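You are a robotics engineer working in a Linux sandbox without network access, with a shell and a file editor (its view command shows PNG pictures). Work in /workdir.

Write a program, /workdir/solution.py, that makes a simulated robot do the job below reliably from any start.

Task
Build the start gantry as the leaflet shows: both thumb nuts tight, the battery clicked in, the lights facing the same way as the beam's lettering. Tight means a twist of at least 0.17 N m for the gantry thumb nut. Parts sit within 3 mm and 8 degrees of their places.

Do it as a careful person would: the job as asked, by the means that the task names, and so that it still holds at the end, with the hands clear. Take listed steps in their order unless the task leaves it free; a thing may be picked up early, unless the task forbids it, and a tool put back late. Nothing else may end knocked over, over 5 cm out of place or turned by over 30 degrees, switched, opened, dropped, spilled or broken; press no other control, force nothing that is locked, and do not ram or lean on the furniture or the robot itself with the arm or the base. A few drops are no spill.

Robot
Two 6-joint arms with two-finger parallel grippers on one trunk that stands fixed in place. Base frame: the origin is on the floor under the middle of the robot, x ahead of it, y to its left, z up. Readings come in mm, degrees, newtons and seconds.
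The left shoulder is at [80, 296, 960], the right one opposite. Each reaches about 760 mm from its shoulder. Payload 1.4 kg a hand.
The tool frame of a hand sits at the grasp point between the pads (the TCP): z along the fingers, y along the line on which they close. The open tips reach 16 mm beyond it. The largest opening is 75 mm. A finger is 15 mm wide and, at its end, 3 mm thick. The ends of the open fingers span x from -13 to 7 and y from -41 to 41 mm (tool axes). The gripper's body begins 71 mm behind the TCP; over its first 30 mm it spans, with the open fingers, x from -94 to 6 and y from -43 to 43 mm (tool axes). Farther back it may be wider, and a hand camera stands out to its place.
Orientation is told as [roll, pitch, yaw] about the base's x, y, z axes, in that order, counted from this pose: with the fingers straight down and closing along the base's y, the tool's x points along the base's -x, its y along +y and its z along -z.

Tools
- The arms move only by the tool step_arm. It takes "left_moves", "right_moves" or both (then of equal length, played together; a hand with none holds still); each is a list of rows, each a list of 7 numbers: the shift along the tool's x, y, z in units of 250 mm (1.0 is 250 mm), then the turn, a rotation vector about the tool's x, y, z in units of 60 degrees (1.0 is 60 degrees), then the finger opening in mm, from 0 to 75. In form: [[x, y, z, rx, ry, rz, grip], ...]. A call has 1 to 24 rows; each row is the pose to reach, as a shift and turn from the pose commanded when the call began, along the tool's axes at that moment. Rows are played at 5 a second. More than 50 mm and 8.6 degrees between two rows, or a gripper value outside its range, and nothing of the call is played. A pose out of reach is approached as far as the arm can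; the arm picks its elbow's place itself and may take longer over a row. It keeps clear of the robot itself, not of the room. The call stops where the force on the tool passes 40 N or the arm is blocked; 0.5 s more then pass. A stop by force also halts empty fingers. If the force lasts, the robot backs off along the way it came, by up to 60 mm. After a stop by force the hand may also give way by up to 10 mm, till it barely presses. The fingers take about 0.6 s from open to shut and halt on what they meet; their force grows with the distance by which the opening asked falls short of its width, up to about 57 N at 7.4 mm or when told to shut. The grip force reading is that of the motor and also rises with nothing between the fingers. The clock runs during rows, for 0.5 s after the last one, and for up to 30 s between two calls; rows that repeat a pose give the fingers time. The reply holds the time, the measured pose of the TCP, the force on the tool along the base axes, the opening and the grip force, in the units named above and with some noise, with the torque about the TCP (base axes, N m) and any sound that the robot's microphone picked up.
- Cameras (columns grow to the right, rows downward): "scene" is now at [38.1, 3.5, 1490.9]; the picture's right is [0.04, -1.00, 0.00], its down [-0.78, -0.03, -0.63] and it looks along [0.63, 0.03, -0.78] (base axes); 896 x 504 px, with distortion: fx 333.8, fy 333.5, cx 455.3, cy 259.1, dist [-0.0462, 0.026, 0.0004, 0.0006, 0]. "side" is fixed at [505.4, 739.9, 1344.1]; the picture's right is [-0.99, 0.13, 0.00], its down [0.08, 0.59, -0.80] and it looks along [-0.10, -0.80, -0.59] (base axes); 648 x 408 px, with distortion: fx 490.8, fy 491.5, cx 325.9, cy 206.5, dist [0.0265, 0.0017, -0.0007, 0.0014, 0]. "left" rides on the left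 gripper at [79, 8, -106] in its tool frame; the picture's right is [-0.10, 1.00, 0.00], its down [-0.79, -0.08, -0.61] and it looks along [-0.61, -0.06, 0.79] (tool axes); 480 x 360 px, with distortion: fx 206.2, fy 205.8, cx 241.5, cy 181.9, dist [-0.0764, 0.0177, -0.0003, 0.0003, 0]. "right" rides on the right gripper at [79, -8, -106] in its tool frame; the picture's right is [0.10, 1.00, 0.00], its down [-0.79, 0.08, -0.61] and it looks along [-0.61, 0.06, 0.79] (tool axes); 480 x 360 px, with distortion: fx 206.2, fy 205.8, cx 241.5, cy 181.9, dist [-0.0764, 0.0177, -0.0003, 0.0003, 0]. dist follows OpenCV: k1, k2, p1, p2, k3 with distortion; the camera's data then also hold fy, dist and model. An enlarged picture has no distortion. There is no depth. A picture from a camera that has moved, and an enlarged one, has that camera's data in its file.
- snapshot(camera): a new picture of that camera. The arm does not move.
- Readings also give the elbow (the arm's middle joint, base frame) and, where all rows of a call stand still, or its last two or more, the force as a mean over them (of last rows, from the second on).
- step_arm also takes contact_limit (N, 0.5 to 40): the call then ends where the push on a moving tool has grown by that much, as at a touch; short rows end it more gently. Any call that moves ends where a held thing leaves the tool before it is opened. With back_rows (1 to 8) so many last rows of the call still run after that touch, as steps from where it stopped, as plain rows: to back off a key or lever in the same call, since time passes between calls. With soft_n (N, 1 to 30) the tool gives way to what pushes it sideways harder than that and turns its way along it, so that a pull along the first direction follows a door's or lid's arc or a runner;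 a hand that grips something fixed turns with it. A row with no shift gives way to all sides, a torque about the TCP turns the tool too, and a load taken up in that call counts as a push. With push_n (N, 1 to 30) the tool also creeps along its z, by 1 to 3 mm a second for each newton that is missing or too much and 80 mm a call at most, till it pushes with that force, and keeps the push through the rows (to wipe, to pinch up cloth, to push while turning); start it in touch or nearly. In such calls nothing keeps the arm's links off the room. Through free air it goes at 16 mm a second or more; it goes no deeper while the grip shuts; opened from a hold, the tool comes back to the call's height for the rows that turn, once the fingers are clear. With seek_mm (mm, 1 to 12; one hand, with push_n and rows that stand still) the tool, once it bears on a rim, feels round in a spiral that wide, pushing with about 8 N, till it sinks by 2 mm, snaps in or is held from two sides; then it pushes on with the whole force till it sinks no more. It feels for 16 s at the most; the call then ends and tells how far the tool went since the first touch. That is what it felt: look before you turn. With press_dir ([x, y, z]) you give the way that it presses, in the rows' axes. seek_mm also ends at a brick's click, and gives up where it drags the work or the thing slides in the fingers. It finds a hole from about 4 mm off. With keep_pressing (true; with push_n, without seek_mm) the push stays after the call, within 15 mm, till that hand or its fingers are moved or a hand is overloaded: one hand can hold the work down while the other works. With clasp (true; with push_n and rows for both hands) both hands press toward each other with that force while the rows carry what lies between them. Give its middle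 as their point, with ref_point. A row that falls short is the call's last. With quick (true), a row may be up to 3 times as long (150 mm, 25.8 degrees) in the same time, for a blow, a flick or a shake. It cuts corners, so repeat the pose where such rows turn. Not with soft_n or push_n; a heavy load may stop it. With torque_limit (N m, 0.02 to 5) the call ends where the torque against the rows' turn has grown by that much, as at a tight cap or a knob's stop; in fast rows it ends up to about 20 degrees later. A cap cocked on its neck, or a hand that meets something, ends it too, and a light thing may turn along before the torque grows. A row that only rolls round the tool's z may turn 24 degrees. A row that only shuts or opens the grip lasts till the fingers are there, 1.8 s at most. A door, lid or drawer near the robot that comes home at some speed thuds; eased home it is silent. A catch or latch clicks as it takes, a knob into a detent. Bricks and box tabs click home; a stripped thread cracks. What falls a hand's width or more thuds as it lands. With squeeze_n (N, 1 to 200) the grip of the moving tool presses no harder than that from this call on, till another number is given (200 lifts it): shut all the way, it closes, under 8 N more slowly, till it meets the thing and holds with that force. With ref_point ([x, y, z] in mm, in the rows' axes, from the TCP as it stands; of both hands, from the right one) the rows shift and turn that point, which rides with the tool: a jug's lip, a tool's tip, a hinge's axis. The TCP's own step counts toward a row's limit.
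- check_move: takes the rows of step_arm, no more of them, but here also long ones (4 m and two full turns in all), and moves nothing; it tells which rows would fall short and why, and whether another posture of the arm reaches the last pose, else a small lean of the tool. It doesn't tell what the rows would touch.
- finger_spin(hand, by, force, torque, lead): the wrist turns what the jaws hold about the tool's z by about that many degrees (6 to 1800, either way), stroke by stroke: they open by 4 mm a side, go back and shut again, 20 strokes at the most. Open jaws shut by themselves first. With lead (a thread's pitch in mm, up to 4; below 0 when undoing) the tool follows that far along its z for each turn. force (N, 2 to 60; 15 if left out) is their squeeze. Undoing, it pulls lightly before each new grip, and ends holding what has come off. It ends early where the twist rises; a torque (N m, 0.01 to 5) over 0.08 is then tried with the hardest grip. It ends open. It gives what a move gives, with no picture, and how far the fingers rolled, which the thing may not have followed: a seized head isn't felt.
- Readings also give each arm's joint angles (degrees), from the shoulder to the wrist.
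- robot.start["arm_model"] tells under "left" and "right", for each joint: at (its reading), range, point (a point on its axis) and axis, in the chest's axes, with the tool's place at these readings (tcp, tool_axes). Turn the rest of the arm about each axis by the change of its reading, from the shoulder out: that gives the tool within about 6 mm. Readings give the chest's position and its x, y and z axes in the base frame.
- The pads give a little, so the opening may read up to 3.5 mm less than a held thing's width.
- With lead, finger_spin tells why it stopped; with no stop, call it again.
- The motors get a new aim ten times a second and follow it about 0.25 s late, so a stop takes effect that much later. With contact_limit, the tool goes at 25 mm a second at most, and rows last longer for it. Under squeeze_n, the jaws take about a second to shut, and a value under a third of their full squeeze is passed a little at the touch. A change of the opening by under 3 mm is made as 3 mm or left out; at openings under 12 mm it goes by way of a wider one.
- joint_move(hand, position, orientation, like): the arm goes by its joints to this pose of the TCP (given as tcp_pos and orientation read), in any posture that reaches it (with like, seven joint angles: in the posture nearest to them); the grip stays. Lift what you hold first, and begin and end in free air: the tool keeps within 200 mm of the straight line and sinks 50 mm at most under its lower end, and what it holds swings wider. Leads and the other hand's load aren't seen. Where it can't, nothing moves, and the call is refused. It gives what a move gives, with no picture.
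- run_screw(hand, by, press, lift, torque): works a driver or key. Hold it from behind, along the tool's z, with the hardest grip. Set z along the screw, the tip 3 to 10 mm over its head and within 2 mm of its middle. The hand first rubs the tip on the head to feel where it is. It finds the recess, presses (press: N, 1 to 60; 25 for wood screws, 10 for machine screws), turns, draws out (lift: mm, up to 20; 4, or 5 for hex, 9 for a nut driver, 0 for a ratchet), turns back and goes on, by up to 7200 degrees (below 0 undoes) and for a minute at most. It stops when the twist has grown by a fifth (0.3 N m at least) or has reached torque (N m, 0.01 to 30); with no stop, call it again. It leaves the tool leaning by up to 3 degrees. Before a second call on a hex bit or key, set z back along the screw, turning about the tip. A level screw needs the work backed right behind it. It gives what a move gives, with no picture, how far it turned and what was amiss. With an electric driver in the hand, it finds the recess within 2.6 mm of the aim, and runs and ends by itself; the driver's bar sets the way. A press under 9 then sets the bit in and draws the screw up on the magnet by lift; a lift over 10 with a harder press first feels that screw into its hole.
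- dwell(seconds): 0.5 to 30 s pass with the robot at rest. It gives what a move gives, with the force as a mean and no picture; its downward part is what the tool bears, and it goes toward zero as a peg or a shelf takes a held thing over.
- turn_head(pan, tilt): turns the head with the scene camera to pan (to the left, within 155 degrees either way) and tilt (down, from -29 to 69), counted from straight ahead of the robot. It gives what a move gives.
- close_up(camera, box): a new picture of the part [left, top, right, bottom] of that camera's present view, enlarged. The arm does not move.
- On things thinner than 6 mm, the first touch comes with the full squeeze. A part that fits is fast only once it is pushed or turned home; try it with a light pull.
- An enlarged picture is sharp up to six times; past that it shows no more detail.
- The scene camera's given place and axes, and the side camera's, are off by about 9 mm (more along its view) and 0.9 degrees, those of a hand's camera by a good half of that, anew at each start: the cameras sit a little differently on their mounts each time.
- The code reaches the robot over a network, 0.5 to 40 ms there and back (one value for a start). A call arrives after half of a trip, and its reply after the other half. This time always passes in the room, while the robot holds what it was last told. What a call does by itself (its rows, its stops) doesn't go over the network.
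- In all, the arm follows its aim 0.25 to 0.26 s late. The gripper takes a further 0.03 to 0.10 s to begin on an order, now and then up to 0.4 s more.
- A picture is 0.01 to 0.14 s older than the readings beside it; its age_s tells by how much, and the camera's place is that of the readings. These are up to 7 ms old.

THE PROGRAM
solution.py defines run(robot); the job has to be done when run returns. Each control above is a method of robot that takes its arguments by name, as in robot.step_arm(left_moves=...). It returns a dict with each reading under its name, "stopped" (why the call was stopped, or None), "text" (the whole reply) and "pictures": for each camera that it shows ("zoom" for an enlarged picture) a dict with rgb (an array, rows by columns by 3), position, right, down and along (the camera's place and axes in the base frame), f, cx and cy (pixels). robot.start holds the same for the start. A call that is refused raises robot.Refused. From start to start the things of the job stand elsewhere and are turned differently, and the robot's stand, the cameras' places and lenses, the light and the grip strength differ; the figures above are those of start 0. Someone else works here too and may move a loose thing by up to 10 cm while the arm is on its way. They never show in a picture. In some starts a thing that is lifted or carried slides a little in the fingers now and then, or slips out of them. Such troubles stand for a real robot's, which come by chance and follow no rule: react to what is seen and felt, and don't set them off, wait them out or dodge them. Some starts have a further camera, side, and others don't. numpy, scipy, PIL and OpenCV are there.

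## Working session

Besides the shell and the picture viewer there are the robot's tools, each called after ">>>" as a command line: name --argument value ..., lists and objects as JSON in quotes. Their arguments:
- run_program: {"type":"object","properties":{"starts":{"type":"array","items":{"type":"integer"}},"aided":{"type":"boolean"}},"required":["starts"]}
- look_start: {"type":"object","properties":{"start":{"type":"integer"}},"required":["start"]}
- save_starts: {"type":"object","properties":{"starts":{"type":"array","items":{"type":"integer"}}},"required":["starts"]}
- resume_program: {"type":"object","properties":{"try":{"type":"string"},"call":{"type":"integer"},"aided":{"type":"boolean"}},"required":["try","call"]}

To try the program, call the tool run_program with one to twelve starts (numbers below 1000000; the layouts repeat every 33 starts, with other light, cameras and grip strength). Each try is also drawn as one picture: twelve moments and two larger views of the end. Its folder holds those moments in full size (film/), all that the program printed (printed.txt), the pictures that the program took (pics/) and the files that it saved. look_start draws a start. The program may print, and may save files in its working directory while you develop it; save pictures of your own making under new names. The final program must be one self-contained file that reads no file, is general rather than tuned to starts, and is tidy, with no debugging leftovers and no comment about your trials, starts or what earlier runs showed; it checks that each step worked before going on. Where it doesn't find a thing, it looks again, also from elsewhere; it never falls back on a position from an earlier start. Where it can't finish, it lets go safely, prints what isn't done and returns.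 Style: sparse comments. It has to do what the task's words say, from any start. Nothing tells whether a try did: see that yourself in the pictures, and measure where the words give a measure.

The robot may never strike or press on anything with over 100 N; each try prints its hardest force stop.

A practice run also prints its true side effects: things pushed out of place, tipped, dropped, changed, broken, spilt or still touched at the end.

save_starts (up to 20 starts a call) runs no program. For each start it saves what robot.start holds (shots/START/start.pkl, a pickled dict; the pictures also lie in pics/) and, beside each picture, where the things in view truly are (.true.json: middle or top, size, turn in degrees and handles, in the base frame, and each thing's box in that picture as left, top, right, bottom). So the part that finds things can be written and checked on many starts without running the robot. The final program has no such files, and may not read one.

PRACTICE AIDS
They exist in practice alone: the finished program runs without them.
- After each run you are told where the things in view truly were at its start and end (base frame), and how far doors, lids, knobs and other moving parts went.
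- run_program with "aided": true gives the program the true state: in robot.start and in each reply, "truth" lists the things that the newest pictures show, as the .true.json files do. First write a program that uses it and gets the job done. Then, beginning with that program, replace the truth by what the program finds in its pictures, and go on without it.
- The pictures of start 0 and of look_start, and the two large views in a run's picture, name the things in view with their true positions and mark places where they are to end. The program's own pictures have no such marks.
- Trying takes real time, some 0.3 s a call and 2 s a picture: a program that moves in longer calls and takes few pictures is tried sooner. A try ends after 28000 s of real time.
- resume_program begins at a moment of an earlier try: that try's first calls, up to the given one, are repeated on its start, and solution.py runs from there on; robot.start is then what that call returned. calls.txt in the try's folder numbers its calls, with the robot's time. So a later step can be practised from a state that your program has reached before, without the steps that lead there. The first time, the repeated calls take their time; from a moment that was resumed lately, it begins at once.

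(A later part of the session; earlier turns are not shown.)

```bash
cd /workdir && cat src/f_eyes.py
```

```text
# ---------------------------------------------------------------- the things

UPRIGHT, OVER = np.eye(3), rx(math.pi)
FACE_UP, FACE_DOWN, LEFT_DOWN, RIGHT_DOWN = (r(a * RAD) for r, a in ((rx, -90), (rx, 90), (ry, -90), (ry, 90)))
ANY_FACE = [(R, 360) for R in (UPRIGHT, FACE_UP, FACE_DOWN, LEFT_DOWN, RIGHT_DOWN, OVER)]


def spins(n):
    return np.array([tf(R=rz(2 * math.pi * k / n)) for k in range(n)])


class Thing:
    """A shape with what is needed to find it and to handle it.

    Its colour shows along a spine of some girth. `rests` pairs each tilt in which it can lie with the turn that
    repeats it, `tippy` is the cost of putting it down so, and `twins` are the turns that leave it looking the same.
    A pinch is an axis, two corners 1 mm inside the block that the fingers take, and the points to take it at;
    without points it is taken as low as the table allows.
    """

    def __init__(self, shape, colour, spine, girth, rests, pinches=(), twins=spins(1), tippy=(0,) * 6):
        self.shape, self.colour, self.girth, self.rests = shape, colour, girth, rests
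        self.pinches, self.twins, self.tippy = pinches, twins, tippy
        self.spine = np.atleast_2d(np.array(spine, float))


def nearest_twin(thing, T, wanted):
    """The symmetry by which a pose comes nearest to another."""
    return max(thing.twins, key=lambda S: np.trace(wanted[:3, :3].T @ T[:3, :3] @ S[:3, :3]))


def all_things():
    def along(a, b, n=8):
        return np.linspace(a, b, n)

    never = np.inf
    things = {
        'leaflet': Thing(leaflet_shape(), WHITE, along((-210, 0, 0), (210, 0, 0)), 10, [(rz(-110 * RAD), 40)]),
        'base': Thing(base_shape(), CHEQUER, along((-90, 0, 5), (90, 0, 5)), 18, [(UPRIGHT, 180)], twins=spins(2)),
        'beam': Thing(beam_shape(), BLUE, along((-130, 0, 10), (130, 0, 10)), 12, ANY_FACE[:3] + ANY_FACE[5:],
                      [(axis, (-50, -12, 1), (50, 12, 15), [(x, 0, 8)]) for axis, x in ((1, -2), (2, -13))],
                      tippy=(0, 0, 0, never)),
        'rack': Thing(rack_shape(), SHADE, along((-78, 0, 16), (78, 0, 16), 4), 5, [(rz(60 * RAD), 60)], twins=spins(2)),
        'battery': Thing(battery_shape(), DARK, (0, 0, 23), 12, ANY_FACE[1:] + ANY_FACE[:1],
                         [(axis, (-12, -7.5, 1), (12, 7.5, 45), points) for axis, points in enumerate((
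                             [(0, 0, 23), (0, -4, 27), (0, 4, 27), (0, 0, 36)], [(0, 0, 23), (0, 0, 36)],
                             [(0, 0, 23), (0, -4, 23), (0, 4, 23)]))],
                         tippy=(0, never, 0.5, 0.5, never, 0.2)),
        'flag': Thing(flag_shape(), WHITE, (0, 0, 22), 8, ANY_FACE[:4],
                      [(axis, (-8, -8, 13), (8, 8, 33), [(0, 0, 23), (0, 0, 28)] + edge)
                       for axis, edge in enumerate(([(0, y, 30) for y in (-5, -3, 3, 5)], []))],
                      tippy=(never, 0, 0, never))}
    for name, colour in (('red', RED), ('yellow', YELLOW), ('green', GREEN)):
        things[name + ' light'] = Thing(light_shape(colour), colour, (0, 0, 26), 11, ANY_FACE,
                                        [(0, (-11, -9, 13), (11, 9, 39), [(0, 0, 29), (0, 0, 20)]),
                                         (1, (-9, -12, 17), (9, 9, 37), [(0, -1.5, 29)])], tippy=(1, 0, 0.3, 0, 0, 0))
    for number in '12':
        things['tower ' + number] = Thing(
            tower_shape(), GREY, along((0, 0, 10), (0, 0, 110)), 11, [(UPRIGHT, 90), (LEFT_DOWN, 180)],
            [(1, (-12, -11, 0), (12, 11, 120), [(0, 0, 108), (0, 0, 92), (0, 0, 70)])],
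            np.vstack([spins(4), spins(4) @ tf((0, 0, TOWER), OVER)]), (0, never))
    for number in '12':
        things['nut ' + number] = Thing(nut_shape(), ORANGE, (0, 0, 8), 10, [(UPRIGHT, 1), (FACE_UP, 180)],
                                        [(1, (-4, -11.6, 0), (4, 11.6, 12), [])], spins(24), (0, never))
    return things


# ---------------------------------------------------------------- looking

MOUNT = np.array([79.5, 7.75, -106.35])
SCENE = 'scene camera'
SURPRISING = 25
CHEQUER_REPEATS = 14 * np.array([(2, 0, 0), (-2, 0, 0), (1, 1, 0), (1, -1, 0), (-1, 1, 0), (-1, -1, 0)])
hand_model = functools.lru_cache(8)(lambda halves: hand_shape(halves / 2))


class Eyes:
    """Takes pictures, and brings the belief in line with what they show."""

    def __init__(self, robot, belief, arms, things):
        self.robot, self.belief, self.arms, self.things = robot, belief, arms, things
        self.known, self.phantoms, self.wood, self.surprise = [], [], (195, 158, 104), 0.0
        self.lenses = {name + ' camera': picture for name, picture in robot.start['pictures'].items()}
        for hand in SIDE:
            M = inv(read_pose(robot.start, hand)) @ camera_pose(self.lenses[hand + ' camera'])
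            belief.put(hand + ' camera', hand, tf(MOUNT * (1, SIDE[hand], 1), M[:3, :3]), variance((4.5, 3, 5.5), 0.45))

    def face_table(self):
        self.robot.turn_head(pan=0, tilt=56)
        picture = self.robot.snapshot(camera='scene')['pictures']['scene']
        self.belief.put(SCENE, 'robot', camera_pose(picture), variance(8, 0.8))

    def shape(self, name):
        return hand_model(round(2 * self.arms[name].width)) if name in SIDE else self.things[name].shape

    def corners(self, name):
        return apply(self.belief.pose(name), self.shape(name).corners)

    def picture(self, camera, points=None, margin=0.0):
        """An enlarged picture that holds these points and `margin` mm round them; without points, the whole view."""
        lens, C = self.lenses[camera], self.belief.pose(camera)
        size = np.array(lens['rgb'].shape[1::-1])
        low, high = np.zeros(2), size
        if points is not None:
            c = apply(inv(C), np.atleast_2d(points))
            depth = np.maximum(c[:, 2:], 20)
            xy = c[:, :2] / depth
            r2 = np.minimum((xy ** 2).sum(1, keepdims=True), 2.5)
            k1, k2 = lens.get('dist', (0, 0))[:2]
            uv = xy * (1 + k1 * r2 + k2 * r2 ** 2) * lens['f'] + (lens['cx'], lens['cy'])
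            pad = margin * lens['f'] / depth
            low, high = np.clip((uv - pad).min(0), 0, size), np.clip((uv + pad).max(0), 0, size)
        half = size / 2 * np.clip(((high - low) / size).max(), 1 / 6, 1)
        middle = np.clip((low + high) / 2, half, size - half)
        box = [int(v) for v in np.r_[middle - half, middle + half]]
        view = View(self.robot.close_up(camera=camera.split()[0], box=box)['pictures']['zoom'], C, self.wood)
        view.camera, self.wood = camera, view.wood
        return view

    def blockers(self, view, name, centre, reach):
        """What may stand between the camera and a ball."""
        eye, found = view.pose[:3, 3], []
        way, distance = unit(centre - eye), np.linalg.norm(centre - eye)
        for other in self.known + list(SIDE):
            if other == name:
                continue
            parts = [(self.shape(other), self.belief.pose(other))]
            if other in SIDE and not view.camera.startswith(other):
                parts.append((Balls(other, self.arms[other].q, self.arms[other].width), tf()))
            for shape, T in parts:
                d = apply(T, shape.centre) - eye
                t = np.clip(d @ way, 0, distance)
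                if np.linalg.norm(d - t * way) < shape.reach + reach * t / distance:
                    found.append((shape, T))
        return found

    def spread(self, camera, name):
        """By how many millimetres the thing's outline may be off across the view."""
        T, shape = self.belief.pose(name), self.shape(name)
        cov, eye = self.belief.doubt(camera, name), self.belief.pose(camera)[:3, 3]
        worst = 0.0
        for p in apply(T, shape.centre + 0.5 * np.diag(np.ptp(shape.corners, axis=0))) if name not in SIDE else [T[:3, 3]]:
            way = unit(p - eye)
            A = (np.eye(3) - np.outer(way, way)) @ lever(p - T[:3, 3])[:3]
            worst = max(worst, np.linalg.eigvalsh(A @ cov @ A.T)[-1])
        return math.sqrt(worst)

    def measure(self, views, name, more=0.0, start=None):
        """Fits a known thing in the pictures: True if it is there, False if it isn't, None if it is out of sight.

        `more` asks for so much more of its edges to show."""
        camera, shape, T = views[0].camera, self.shape(name), self.belief.pose(name)
        for view in views:
            view.pose = self.belief.pose(camera)
        blockers = self.blockers(views[0], name, apply(T, shape.centre), shape.reach + 20)
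        if probes(views[0], shape, T, blockers, 3)[1].clip(0).sum() < 60:
            return None
        best = track(views, shape, T, self.belief.doubt(camera, name), self.spread(camera, name), blockers, start)
        if best.length < 25:
            return None
        self.trace(views, name, best, blockers)  #D
        (colour,), area = match(views[0], shape, best.pose, blockers=blockers, surround=False)
        least = max(self.least(name) + more, 0.68 * (self.weigh(camera, name, best)[1] > SURPRISING))
        if best.backed + 0.3 * min(colour / (area + 10), 0) < least:
            return False
        self.accept(camera, name, best)
        return True

    @staticmethod
    def least(name):
        """The share of its edges that a thing has to show; the base's chequer shows many in a wrong place too."""
        return {'base': 0.66, 'nut': 0.48}.get(name.split()[0], 0.54)

    def pursue(self, views, name, cov, about=(0, 0, 0)):
        """Measures a thing, and where it isn't as believed, allows for a move of that covariance."""
        found = self.measure(views, name)
        if found is False:
            before = self.belief.copy()
            self.belief.loosen(name, cov, about)
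            found = self.measure(views, name, 0.03)
            if not found:
                self.belief.restore(before)
        return found

    def gone(self, view, name):
        """Whether a picture shows the thing's place, without the thing."""
        shape, T = self.shape(name), self.belief.pose(name)
        view.pose, centre = self.belief.pose(view.camera), apply(T, shape.centre)
        blockers = self.blockers(view, name, centre, shape.reach + 10)
        uv, area, _ = probes(view, shape, T)
        distance = np.linalg.norm(centre - view.pose[:3, 3])
        if not view.holds(uv, 8).all() or distance > 2.2 * view.f or centre[2] > view.pose[2, 3] - 0.4 * distance:
            return False
        T = slide(view, shape, T, 3 + 3 * self.spread(view.camera, name), blockers)
        (score,), seen = match(view, shape, T, blockers=blockers, surround=False)
        return seen > 0.7 * area.clip(0).sum() and score < -0.3 * seen

    def weigh(self, camera, name, seen):
        """The noise of a sighting, and by how many variances it is off the belief."""
        noise = np.linalg.inv(seen.information + np.linalg.inv(variance(1e3, 1e3))) + variance(0.1, 0.06)
        if name != 'table':
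            shape = self.shape(name)
            sight = apply(seen.pose, shape.centre) - self.belief.pose(camera)[:3, 3]
            noise[:3, :3] += np.outer(sight, sight) * (3.5 * shape.rough ** 2 / shape.reach) ** 2
        off = gap(seen.pose, self.belief.pose(name))
        return noise, off @ np.linalg.solve(self.belief.doubt(camera, name) + noise, off)

    def accept(self, camera, name, seen):
        C = self.belief.pose(camera)
        noise, self.surprise = self.weigh(camera, name, seen)
        if self.surprise > SURPRISING:
            noise = noise + self.belief.excuse(camera, name, gap(seen.pose, self.belief.pose(name)))
        self.belief.observe(camera, name, inv(C) @ seen.pose, np.linalg.inv(axes(C).T @ noise @ axes(C)))

    def check_fingers(self, hand):
        view = self.picture(hand + ' camera', [apply(self.belief.pose(hand), (0, y, z))
                                               for y in (-40, 40) for z in (-40, 16)], 10)
        return self.measure([view], hand)

    def overview(self):
        return self.picture(SCENE, [(x, y, TABLE) for x in (170, 850) for y in (-620, 560)])

    def find_table(self, view):
        """Finds the table by its far edge and right end, and the leaflet by the notch that it makes in that edge."""
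        grid = np.stack(np.meshgrid(np.arange(200, 1000, 4.0), np.arange(-800, 600, 4.0)), -1)
        uv = view.project(lifted(grid.reshape(-1, 2), TABLE))[0].reshape(grid.shape)
        wood = cv2.morphologyEx((sample(view.colour(WOOD), uv) * view.holds(uv) > 0.5).astype(np.uint8),
                                cv2.MORPH_OPEN, np.ones((5, 5)))
        labels = cv2.connectedComponents(wood)[1]
        top = labels == np.bincount(labels[labels > 0], minlength=2)[1:].argmax() + 1
        if top.sum() < 4000:
            raise Trouble('the table was not seen')
        edge = np.array([row[on][-1] for row, on in zip(grid, top) if on.any()])
        R = max((rz(a * RAD)[:2, :2] for a in np.arange(-15, 15.1, 0.5)),
                key=lambda R: np.exp(-abs(edge @ R[:, 0] - np.percentile(edge @ R[:, 0], 88)) / 5).sum())
        corner = R @ (np.percentile(edge @ R[:, 0], 88), np.percentile(grid[top] @ R[:, 1], 0.3))
        T = tf(np.r_[corner, TABLE], rz(heading(R)))
        seen = fit([view], table_shape(), T, np.linalg.inv(variance((15, 15, 4), (0.4, 0.4, 2))), (), 16)
        self.trace([view], 'table', seen, ())  #D
        self.belief.put('table', None, T, variance((40, 40, 0.1), (0.01, 0.01, 10)))
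        self.accept(SCENE, 'table', seen._replace(information=np.linalg.inv(variance((4, 4, 8), (2, 2, 0.5)))))
        depth, along = ((edge - corner) @ R).T
        notch = (depth < -70) & (depth > -300) & (along > 60) & (along < TABLE_WIDTH - 60)
        if notch.sum() > 40:
            self.find(view, 'leaflet', [np.r_[np.median(edge[notch], axis=0), TABLE]])

    def on_table(self, points, margin):
        x, y, _ = apply(inv(self.belief.pose('table')), points).T
        return (x < -margin) & (x > margin - TABLE_DEPTH) & (y > margin) & (y < TABLE_WIDTH - margin)

    def suspects(self, view, name, count):
        """The spots on the table where a picture shows the thing's colour, and no known thing accounts for it."""
        thing, free = self.things[name], np.ones(view.size[::-1], np.float32)
        for other in self.known:
            for block, half in self.shape(other).blocks if other != name else ():
                uv, depth = view.project(apply(self.belief.pose(other) @ block, (half + 1.5) * CUBE))
                if depth.min() > 20:
                    cv2.fillConvexPoly(free, cv2.convexHull(uv.astype(np.int32)), 0.4 * (other[:-1] == name[:-1]))
        heat = view.colour(thing.colour) * free
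        heat = view.blurred(heat, 0.6 * thing.girth) - 1.5 * view.blurred(heat, 2.2 * thing.girth)
        heat *= np.minimum(4 * view.blurred(view.colour(WOOD), 3 * thing.girth), 1)
        for hand, arm in self.arms.items():
            P, radii = arm_balls(hand, arm.q, arm.width)
            radii = radii + 3 + 2 * math.sqrt(np.trace(self.belief.doubt(view.camera, hand)[:3, :3]) / 3)
            for (u, v), depth, radius in zip(*view.project(P), radii):
                if depth > 2 * radius + 20:
                    cv2.circle(heat, (int(u), int(v)), int(radius * view.f / depth), 0, -1)
        step = min(8, thing.girth)
        grid = lifted(np.stack(np.meshgrid(np.arange(150, 900, step), np.arange(-650, 620, step)), -1).reshape(-1, 2), 0)
        grid = grid[self.on_table(grid, 0)]
        reach = np.linalg.norm(thing.spine[-1] - thing.spine[0]) / 2
        best, spots = np.zeros(len(grid)), grid.copy()
        for R, period in thing.rests[:2 if thing.colour == GREY else 1]:
            level = reach > 0 and abs((R @ unit(thing.spine[-1] - thing.spine[0]))[2]) < 0.5
            span = min(period, 180) * RAD
            for yaw in np.linspace(0, span, math.ceil(span * reach / thing.girth * 1.5) if level else 1, endpoint=False):
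                spine = apply(resting(thing.shape, rz(yaw) @ R, (0, 0)), thing.spine)
                uv = view.project((grid[:, None] + spine).reshape(-1, 3))[0].reshape(len(grid), -1, 2)
                score = np.sqrt((sample(heat, uv.swapaxes(0, 1)).T * view.holds(uv)).clip(0)).mean(1) ** 2
                spots[score > best] = grid[score > best] + spine.mean(0)
                best = np.maximum(best, score)
        for other in self.known:
            if other != name and other[:-1] == name[:-1]:
                best[np.linalg.norm((spots - self.corners(other).mean(0))[:, :2], axis=1) < 24] = 0
        for other, point in self.phantoms:
            if other[:-1] == name[:-1] and view.camera == SCENE:
                best[np.linalg.norm((spots - point)[:, :2], axis=1) < 20] *= 0.1
        found = []
        while len(found) < count and best.max() > 0.03:
            found.append(spots[best.argmax()].copy())
            best[np.linalg.norm((spots - found[-1])[:, :2], axis=1) < 30 + 0.4 * reach] = 0
        return found

    def identify(self, view, name, point, span, believed=None):
        """The best fit of a thing that rests on the table near a point; its usual and its believed pose count more."""
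        thing = self.things[name]
        blockers = self.blockers(view, name, point, thing.shape.reach + span)
        starts = guesses(view, thing.shape, thing.rests, thing.spine.mean(0), point, span, blockers, min(8, 2 * len(thing.rests)))
        tried = [self.examine(view, name, T, span, blockers) for T in starts + [believed] * (believed is not None)]

        def merit(f):
            usual = f.pose[2, :3] @ thing.rests[0][0][2] > 0.9
            return f.score + (usual + (believed is not None and f is tried[-1])) * (4 + 0.05 * f.length)

        if thing.colour == CHEQUER:
            best = max(tried, key=merit).pose
            tried = [self.examine(view, name, best @ tf(shift), 20, blockers) for shift in CHEQUER_REPEATS] + tried
        best = max(tried, key=merit)
        self.trace([view], name, best, blockers, tried)  #D
        return best

    def examine(self, view, name, T, span, blockers):
        shape = self.shape(name)
        T = slide(view, shape, T, span / 5, blockers, level=True)
        prior = np.linalg.inv(variance((10, 10, 5), (1.5, 1.5, 12)))
        return fit([view], shape, T, prior, blockers, 1.5 + shape.reach / 60)

    def find(self, view, name, points=None):
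        """Searches a picture for a thing that rests on the table, and looks closer at what may be it."""
        thing, found = self.things[name], []
        view.pose = self.belief.pose(view.camera)
        span = 12 + 0.2 * thing.shape.reach
        for point in points or self.suspects(view, name, 4):
            close = self.picture(view.camera, point, span + (1.1 if len(thing.spine) > 1 else 1.5) * thing.shape.reach)
            found.append(self.identify(close, name, point, span))
            if found[-1].backed > 0.7 and found[-1].coloured > 0.3 and found[-1].length > 60:
                break
        found = [f for f in found if f.backed > max(self.least(name), 0.55) and f.coloured > 0 and f.length > 40]
        if found:
            seen = max(found, key=lambda f: f.score)
            if name in self.belief.local:
                seen = seen._replace(pose=seen.pose @ nearest_twin(thing, seen.pose, self.belief.pose(name)))
            self.lay(view.camera, name, seen)
        return bool(found)

    def lay(self, camera, name, seen):
        """Starts afresh with a thing that was seen resting on the table."""
        self.belief.put(name, None, seen.pose, np.zeros((6, 6)))
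        self.lay_as_is(name, 40, 30)
        self.accept(camera, name, seen)
        if name not in self.known:
            self.known.append(name)

    def lay_as_is(self, name, shift=3, yaw=5):
        shape, T = self.shape(name), self.belief.pose(name)
        R = max((R for R, _ in self.things[name].rests), key=lambda R: max(R[2] @ (T @ S)[2, :3] for S in self.things[name].twins))
        T = T @ max(self.things[name].twins[::-1], key=lambda S: round(R[2] @ (T @ S)[2, :3], 3) + 1e-4 * np.trace(S))
        self.belief.put(name, None, resting(shape, rz(heading(T[:3, :3] @ R.T)) @ R, apply(T, shape.centre)), np.zeros((6, 6)))
        lying = R[2, 2] < 0.9
        self.belief.loosen(name, variance((shift, shift, 0.3 + 0.3 * lying), (0.2 + lying, 0.2 + lying, yaw)), shape.centre)

    def trace(self, *a): pass  #D
```

```bash
cd /workdir && cat src/h_job.py
```

```text
# ---------------------------------------------------------------- handling

PARKED = {hand: np.array([22 * side, -25, 30, 70, 0, 0]) * RAD for hand, side in SIDE.items()}
GAZE = np.array([-math.sin(25 * RAD), 0, math.cos(25 * RAD)])
SCENERY = ('leaflet', 'rack')
HOVERS = ((85, 10), (40, 45), (60, 0))
FIRM = 200


def sliding(shift, angle):
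    """The covariance of a thing's slide between the fingers."""
    return variance((shift, 0.03, shift), (0.05, angle, 0.05))


class Hands:
    """Finds, picks up, carries and puts down the things."""

    def __init__(self, robot):
        self.robot, self.belief, self.things = robot, Belief(), all_things()
        self.arms = {hand: Arm(robot, self.belief, hand) for hand in SIDE}
        self.eyes = Eyes(robot, self.belief, self.arms, self.things)
        self.grasps = {name: Grasps(thing) for name, thing in self.things.items() if thing.pinches}
        self.balls = {name: shape_balls(thing.shape, tf()) for name, thing in self.things.items()}
        self.pad_give, self.shoved = 2.2, collections.Counter()

    def pose(self, name):
        return self.belief.pose(name)

    def held(self, hand):
        return next((name for name in self.eyes.known if self.belief.parent[name] == hand), None)

    def holder(self, name):
        return next((hand for hand in SIDE if self.held(hand) == name), None)

    def lose(self, name):
        self.belief.hand_over(name, None)
        self.eyes.known.remove(name)

    def loose(self):
        return [name for name in self.eyes.known if name in self.grasps and self.belief.parent[name] is None]

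    def layout(self, *without):
        return [(name, self.pose(name)) for name in self.eyes.known
                if name not in without and self.belief.parent[name] not in SIDE]

    def world(self, hand, *without):
        return World(self.eyes, hand, self.layout(*without))

    def worlds(self, layout):
        return {hand: World(self.eyes, hand, layout, PARKED[OTHER[hand]]) for hand in SIDE}

    def elbow_room(self, name, poses, layout, edges=True):
        """How far a thing would keep from the others and from the table's edges, at each of these poses."""
        balls = self.balls[name]
        P = balls[:, :3] @ poses[:, :3, :3].swapaxes(1, 2) + poses[:, None, :3, 3]
        x, y, _ = np.moveaxis(apply(inv(self.pose('table')), P), -1, 0)
        spare = np.min([-x - 20, x + TABLE_DEPTH, y - 20, TABLE_WIDTH - y - 20], axis=0) + (0 if edges else 1e3)
        for other, T in layout:
            for B, half in self.things[other].shape.blocks:
                spare = np.minimum(spare, block_distance(P, T @ B, half))
        return (spare - balls[:, 3]).min(1)

    def rests(self, name, layout):
        """Free poses in which to put a thing down, tilt by tilt, with what each costs."""
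        thing = self.things[name]
        grid = lifted(list(itertools.product(range(240, 561, 20), range(-440, 441, 20))), 0)
        remote = np.hypot(grid[:, 0] - 380, np.maximum(abs(grid[:, 1]) - 60, 0) / 2)
        for (R, period), tippy in zip(thing.rests, thing.tippy):
            poses, costs = [], []
            for yaw in range(0, period, 30) if tippy < np.inf else ():
                options = np.tile(resting(thing.shape, rz(yaw * RAD) @ R, (0, 0)), (len(grid), 1, 1))
                options[:, :3, 3] += grid
                if not yaw or np.ptp((thing.shape.corners @ R.T)[:, :2], axis=0).max() > 42:
                    spare = self.elbow_room(name, options, layout)
                merit = np.where(spare > 20, np.minimum(spare, 80) - 0.4 * remote, -np.inf)
                for _ in range(12):
                    if merit.max() > -np.inf:
                        k = merit.argmax()
                        poses.append(options[k])
                        costs.append(tippy + 10 / spare[k])
                        merit[np.linalg.norm(grid - grid[k], axis=1) < 75] = -np.inf
            if poses:
                yield np.array(poses), costs

    def travel(self, hand, q, width=None):
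        arm, name = self.arms[hand], self.held(hand)
        load = shape_balls(self.things[name].shape, self.belief.local[name]) if name else np.zeros((0, 4))
        path = self.world(hand).route(arm.q, q, max(arm.width, width or 0), load)
        if width:
            arm.grip = float(width)
        arm.follow(path, 36 if name else 45)
        arm.regain()

    def park(self, hand):
        if abs(self.arms[hand].q - PARKED[hand]).max() > 8 * RAD:
            self.travel(hand, PARKED[hand])

    def look(self, hand, name, more=0.0):
        camera = hand + ' camera'
        view = self.eyes.picture(camera, self.eyes.corners(name), 6 + 3 * self.eyes.spread(camera, name))
        return self.eyes.measure([view], name, more)

    def viewpoints(self, hand, point, distance, margin, steep=(0.6, 1)):
        """Postures from which the hand's camera sees a point, the easiest first; `steep` bounds the sine of its dip."""
        arm, world = self.arms[hand], self.world(hand)
        poses = np.array([tf(point, rz(way * RAD) @ ry(lean * RAD) @ rz(roll * RAD) @ OVER)
                          for way in range(0, 360, 20) for lean in (10, 30, 50, 70) for roll in range(0, 360, 30)])
        poses = poses @ tf(-MOUNT - distance * GAZE)
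        q = arm.solve(poses)
        cameras = (poses @ tf(MOUNT))[:, :3, 3]
        dip = (cameras[:, 2] - point[2]) / distance
        good = (room(q) > 6) & (dip > steep[0]) & (dip <= steep[1])
        good[good] = world.clearance(q[good], arm.width, enough=margin + 1) > margin if good.any() else []
        for name, T in self.layout():
            good[good] = ~self.things[name].shape.hides(apply(inv(T), cameras[good]), apply(inv(T), point + (0, 0, 25)))
        return sorted(q[good], key=lambda q: abs(q - arm.q) @ JOINT_ARMS + 2000 / room(q))

    def missing(self):
        return [name for name in self.things if name not in self.eyes.known]

    def review(self, view):
        """Searches a picture for the things that have left their places, and for all that are missing."""
        moved = [name for name in self.loose() + ['base'] * (view.camera == SCENE)
                 if name in self.eyes.known and self.eyes.gone(view, name)]
        self.note(f'{moved} seem gone in {view.camera}') if moved else 0  #D
        for name in moved + self.missing():
            if view.camera == SCENE or name in self.grasps:
                self.eyes.find(view, name)

    def survey(self):
        self.review(self.eyes.overview())

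    def search(self, wanted):
        """Looks for missing things: with the head's camera, and then with the hands' from place to place."""
        for hand in SIDE:
            self.park(hand)
        self.survey()
        places = [np.array([x, y, TABLE]) for y in (130, 380, -130, -380) for x in (540, 330)]
        while places and set(wanted) & set(self.missing()):
            last = [self.pose(name)[:3, 3] for name in wanted if name in self.missing() and name in self.belief.local]
            point = places.pop(int(cdist(places, last).min(1).argmin()) if last else 0)
            hand = 'left' if point[1] > 0 else 'right'
            self.park(OTHER[hand])
            for q in self.viewpoints(hand, point, 320, 45)[:1]:
                self.travel(hand, q, 60)
                self.look(hand, 'base')
                self.review(self.eyes.picture(hand + ' camera'))

    def calibrate(self, hand):
        """Learns where the hand's camera sits and how the joints misread, from three views of the base that agree."""
        arm, taken, agreeing, before = self.arms[hand], [], 0, self.belief.copy()
        self.park(OTHER[hand])
        for along in (40, 0, 80) * 3:
            point = self.pose('base')[:3, 3] + (0, along * SIDE[hand], 10)
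            options = self.viewpoints(hand, point, 290, 25 if agreeing else 45, (0.7, 1))[:40]
            if not options:
                continue
            self.travel(hand, max(options, key=lambda q: min([abs(q - t)[2:].sum() for t in taken], default=0)), 60)
            taken.append(arm.q)
            self.eyes.check_fingers(hand)
            if self.look(hand, 'base', 0.06):
                agreeing += 1
            if agreeing and self.eyes.surprise > 3 * SURPRISING:
                self.note('calibration starts afresh')  #D
                self.belief.restore(before)
                agreeing = 0
            if agreeing == 3:
                return
        if not agreeing:
            raise Trouble(f'the {hand} camera did not make out the base')

    def recognise(self, hand, name):
        """Makes sure of how a loose thing lies, from close by. Returns whether it lies about as believed."""
        thing, camera, before = self.things[name], hand + ' camera', self.pose(name)
        span = 6 + 2.5 * self.eyes.spread(camera, name)
        view = self.eyes.picture(camera, self.eyes.corners(name), span + 10)
        seen = self.eyes.identify(view, name, apply(before, thing.spine.mean(0)), span, before)
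        seen = seen._replace(pose=seen.pose @ nearest_twin(thing, seen.pose, before))
        good = seen.backed > self.eyes.least(name) + 0.08 and seen.coloured > 0.1
        if good and np.linalg.norm(gap(seen.pose, before)[3:]) > 25 * RAD:
            self.eyes.lay(camera, name, seen)
            return False
        found = self.eyes.measure([view], name, start=seen.pose if good else None)
        if found is False:
            self.lose(name)
            if not self.eyes.find(self.eyes.picture(camera), name):
                self.eyes.phantoms.append((name, apply(before, thing.shape.centre)))
        return found is not False

    def approach(self, hand, name, G, width):
        """Brings the fingers round a thing, looking at it on the way; open ones open wider where there is room."""
        arm, world, tool = self.arms[hand], self.world(hand), self.pose(name) @ G
        way_in = arm.solve(np.array([backed_off(tool, back) for back in (0, 20, 40)]))
        if width > OPENING and world.clearance(way_in, width + 10).min() > 4:
            width += 10
        hovers = arm.solve(np.array([raised(backed_off(tool, back), up) for back, up in HOVERS]))
        hover = next((q for q in hovers if room(q) > 2 and world.clearance(q[None], width)[0] > 8), way_in[-1])
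        self.travel(hand, hover, width)
        if name in self.loose() and not self.recognise(hand, name):
            raise Changed(f'the {name} does not lie as expected')
        self.review(self.eyes.picture(hand + ' camera'))
        if name not in self.loose():
            self.look(hand, 'base')
        for back in (24, 0):
            tool = self.pose(name) @ G
            if np.isinf(self.world(hand, name).cost(tool[None], width, 10, slack=1)[0]):
                raise Changed(f'the {name} is not free to be taken so')
            arm.line(*([backed_off(tool, 40), backed_off(tool, back)] if back else [raised(tool, 1.5)]))
            if self.look(hand, name) is False:
                self.belief.loosen(name, variance((4, 4, 0), (0, 0, 5)))
                if name != 'base' and name not in self.loose():
                    self.lose(name)
                raise Trouble(f'the {name} is no longer there')
            if back:
                arm.settle(backed_off(self.pose(name) @ G, back), across=2.5, up=3, tilt=3, yaw=3, tries=2)
        arm.settle(self.pose(name) @ G, across=1.2, up=1.0, tilt=2.5, yaw=3, tries=4)

    def shut(self, hand, name, width, squeeze=FIRM):
        """Shuts the fingers on a thing; too narrow a grip has caught only an edge, unless the pads are softer."""
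        arm = self.arms[hand]
        arm.fingers(0, squeeze_n=squeeze)
        if abs(arm.width - width) > 1.5 or arm.reply[hand + '_finger_force'] < min(0.7 * squeeze, 30):
            arm.fingers(0)
        self.note(f'width {arm.width} of {width} force {arm.reply[hand + "_finger_force"]}') if squeeze == FIRM else 0  #D
        if not -2.5 < width - arm.width < self.pad_give:
            self.pad_give = min(self.pad_give + 0.5 * (0 < width - arm.width < 4), 4)
            arm.fingers(width + OPENING)
            self.belief.loosen(name, variance((4, 4, 0), (0, 0, 5)))
            raise Trouble(f'the fingers did not shut on the {name}')

    def pick(self, name, move):
        hand, grasps, belief = move.hand, self.grasps[name], self.belief
        arm, G, width = self.arms[hand], grasps.poses[move.grasp], grasps.widths[move.grasp]
        belief.relabel(name, move.twin)
        self.park(OTHER[hand])
        try:
            self.approach(hand, name, G, width + OPENING)
            self.shut(hand, name, width)
        except Trouble as trouble:
            grasps.shun(G, 0.2 if isinstance(trouble, Changed) else 1.5)
            raise
        belief.hand_over(name, hand)
        belief.loosen(name, variance((0.7, 3, 0.7), (3, 1.5, 4)), G[:3, 3])
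        square = np.cross(belief.local[name][:3, :3] @ G[:3, 1], EY)
        centre = apply(belief.local[name], G[:3, 3])
        squared = tf(centre * (1, 0, 1), turn(square)) @ tf(-centre) @ belief.local[name]
        M = lever(centre - squared[:3, 3])
        belief.observe(hand, name, squared, M.T @ np.linalg.inv(variance((1e3, 0.3, 1e3), (0.6, 1e3, 0.6))) @ M)

    def check_hold(self, hand, name):
        """Measures the thing in the fingers, where it may have slid."""
        arm, about = self.arms[hand], inv(self.belief.local[name])[:3, 3]
        for shift, angle, more in ((0.5, 1, 0.07), (5, 12, -0.02)):
            self.belief.loosen(name, sliding(shift, angle), about)
            if arm.width > 8 and self.look(hand, name, more) is not False:
                return
        raise Trouble(f'the {name} has slipped')

    def withdraw(self, hand):
        """Backs the open hand out along its fingers, or upward where that is freer."""
        arm, world = self.arms[hand], self.world(hand)
        options = []
        for back, up in ((40, 0), (30, 20), (25, 0), (0, 35), (0, 20), (12, 0)):
            q = arm.solve(np.array([raised(backed_off(arm.pose, back * k), up * k) for k in (0.3, 0.6, 1)]))
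            if room(q).min() > -1:
                options.append((min(world.clearance(q, arm.width).min(), 3) - 0.1 * len(options), back, up))
        if options:
            _, back, up = max(options)
            arm.line(raised(backed_off(arm.pose, back), up), speed=12)

    def release(self, hand, name, parent):
        arm, width = self.arms[hand], self.arms[hand].width
        arm.fingers(width + 5)
        self.belief.hand_over(name, parent)
        arm.fingers(width + OPENING)
        self.withdraw(hand)

    def fitness(self, hand, name, poses, slack=2.5, **needs):
        """What it costs to bring the held thing to each of these poses, and to let go of it there."""
        world = World(self.eyes, hand, self.layout(), PARKED[OTHER[hand]])
        return world.cost(poses @ inv(self.belief.local[name]), self.arms[hand].width + OPENING, slack=slack, **needs)

    def resting_place(self, name, hand, planned):
        """The planned pose for the held thing or else the best free one, and how much room the hand lacks there."""
        twins = self.things[name].twins
        free = [np.concatenate(column) for column in zip(*self.rests(name, self.layout()))]
        options = [(planned[None], [0])] if planned is not None else []
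        for slack, (poses, extra) in itertools.product((2.5, 6, 12), options + [free] * bool(free)):
            poses = (poses[:, None] @ twins).reshape(-1, 4, 4)
            costs = self.fitness(hand, name, raised(poses, 1), slack) + np.repeat(extra, len(twins))
            if np.isfinite(costs.min()):
                return poses[costs.argmin()], slack
        raise Trouble(f'no place was found to put the {name} down')

    def put_down(self, name, hand, planned=None):
        arm, thing = self.arms[hand], self.things[name]
        T, slack = self.resting_place(name, hand, planned)

        def tool(height):
            return raised(T, height) @ inv(self.belief.local[name])

        self.travel(hand, arm.path([tool(28)])[0])
        self.check_hold(hand, name)
        self.look(hand, 'base')
        self.review(self.eyes.picture(hand + ' camera'))
        if (self.elbow_room(name, T[None], self.layout(), False)[0] < 5
                or np.isinf(self.fitness(hand, name, raised(T, 2)[None], slack + 1)[0])):
            raise Changed(f'the place for the {name} is no longer free')
        arm.line(tool(7), speed=8)
        arm.settle(tool(6), across=5, up=2.5, tilt=1.5, yaw=6, tries=3)
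        point = apply(self.belief.local[name], thing.shape.centre)
        for _ in range(3):
            height = self.eyes.corners(name)[:, 2].min() - TABLE
            if arm.sink(np.clip(height + 4, 8, 12), point) < 3 or self.eyes.corners(name)[:, 2].min() - TABLE < -2:
                break
        arm.relax()
        self.note(f'put down at height {self.eyes.corners(name)[:, 2].min() - TABLE:.1f} off {gap(self.pose(name), T) / SC}')  #D
        self.release(hand, name, None)
        self.eyes.lay_as_is(name)
        self.recognise(hand, name)

    def shoves(self, name):
        """Where the fingertips start, how they move, how hard they bear down, and how the thing will then lie.

        A low thing is dragged by its top, and a tall one is tipped over."""
        T, thing = self.pose(name), self.things[name]
        spot, top = apply(T, thing.spine.mean(0)), self.eyes.corners(name)[:, 2].max()
        if top < TABLE + 32:
            B, half = max(thing.shape.blocks, key=lambda block: block[1].prod())
            spot[2] = apply(T @ B, half * CUBE)[:, 2].max() + 4
            return [(spot, shift, 4, tf(shift) @ T) for far in (45, 85) for shift in lifted(ring(far, 12), 0)]
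        spot[2] = top - 12 - 48 * (name == 'flag') + 6 * name.endswith('light')
        ways = [sign * T[:3, axis] for axis in ((1,) if name == 'flag' else (0, 1)) for sign in (1, -1)]
        return [(spot - 28 * way, 46 * way, 0,
                 resting(thing.shape, turn(np.cross(EZ, way) * 90 * RAD) @ T[:3, :3], spot + (top - TABLE + 25) / 2 * way))
                for way in ways]

    def shove(self, name, keep_off, helps=lambda end: True):
        """Shifts a thing with the shut fingertips, if possible to a pose that helps. Returns whether there was a way."""
        if self.shoved[name] >= 4:
            return False
        T, layout, grasps, options = self.pose(name), self.layout(name), self.grasps[name], []
        round_it, without = self.worlds(layout + [(name, T)]), self.worlds(layout)
        turns = np.array([tf(R=rz(way * RAD) @ ry(lean * RAD) @ rz(roll * RAD) @ OVER) for way in range(0, 360, 20)
                          for lean in (10, 30, 45, 55, 65) for roll in range(0, 360, 30)])
        tips = turns[:, :3, :3] @ np.array([(x, y, 16) for x in (6.5, -4.65) for y in (-2.7, 2.7)]).T
        turns[:, :3, 3] = np.c_[-tips[:, :2].mean(2), -tips[:, 2].min(1)]
        for start, shift, force, end in self.shoves(name):
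            spare = self.elbow_room(name, np.array([nudged(T, gap(end, T) * k) for k in (0.4, 0.7, 1)]), layout)
            if spare.min() < 8 or self.elbow_room(name, end[None], keep_off)[0] < 15:
                continue
            then = min((grasps.table(world, end @ self.things[name].twins) + grasps.costs).min() for world in without.values())
            then = min(then, 8) + 40 / spare[-1] + np.linalg.norm(end[:2, 3] - (400, 0)) / 200
            for hand in SIDE:
                tools = tf(start) @ turns
                cost = sum(without[hand].cost(tf(shift * k) @ tools, 1, rough=True) for k in (0, 1))
                tools = tools[np.argsort(cost)[:min(np.isfinite(cost).sum(), 60)]]
                if len(tools):
                    cost = round_it[hand].cost(tools, 1) + sum(without[hand].cost(tf(shift * k) @ tools, 1) for k in (0.5, 1))
                    options.append((cost.min() / 2 + then, hand, tools[cost.argmin()], shift, force, end))
        options = sorted((option for option in options if np.isfinite(option[0])), key=lambda option: option[0])
        if not options:
            return False
        cost, hand, tool, shift, force, _ = next((option for option in options[:8] if helps(option[-1])), options[0])
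        self.shoved[name] += 1
        self.note(f'== shove {name} {hand} {cost:.1f} tilt {math.acos(-tool[2, 2]) / RAD:.0f} by {shift} {force}')  #D
        arm = self.arms[hand]
        self.park(OTHER[hand])
        self.approach(hand, name, inv(T) @ tool, 1)
        arm.press(force)
        self.lose(name)
        arm.send(*arm.commands(arm.path([tf(shift * k / 8) @ arm.pose for k in range(1, 9)]), -force))
        arm.line(raised(arm.pose, 30))
        self.withdraw(hand)
        self.search([name])
        return True

    def recover(self):
        """Gets both hands clear after a mishap; what is still held stays in the hand."""
        for hand, arm in self.arms.items():
            name = self.held(hand)
            arm.relax()
            if name and arm.width < 8:
                self.lose(name)
            if not self.held(hand):
                if arm.grip == 0:
                    arm.fingers(arm.width + OPENING)
                if self.world(hand).clearance(arm.q[None], arm.width)[0] < 10:
                    self.withdraw(hand)
        if 'base' in self.eyes.known:
            self.belief.loosen('base', variance((3, 3, 0), (0, 0, 1)))
            self.survey()

    def note(self, text):  #D
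        print(f'{self.robot.t:5.0f} {text}')  #D
```

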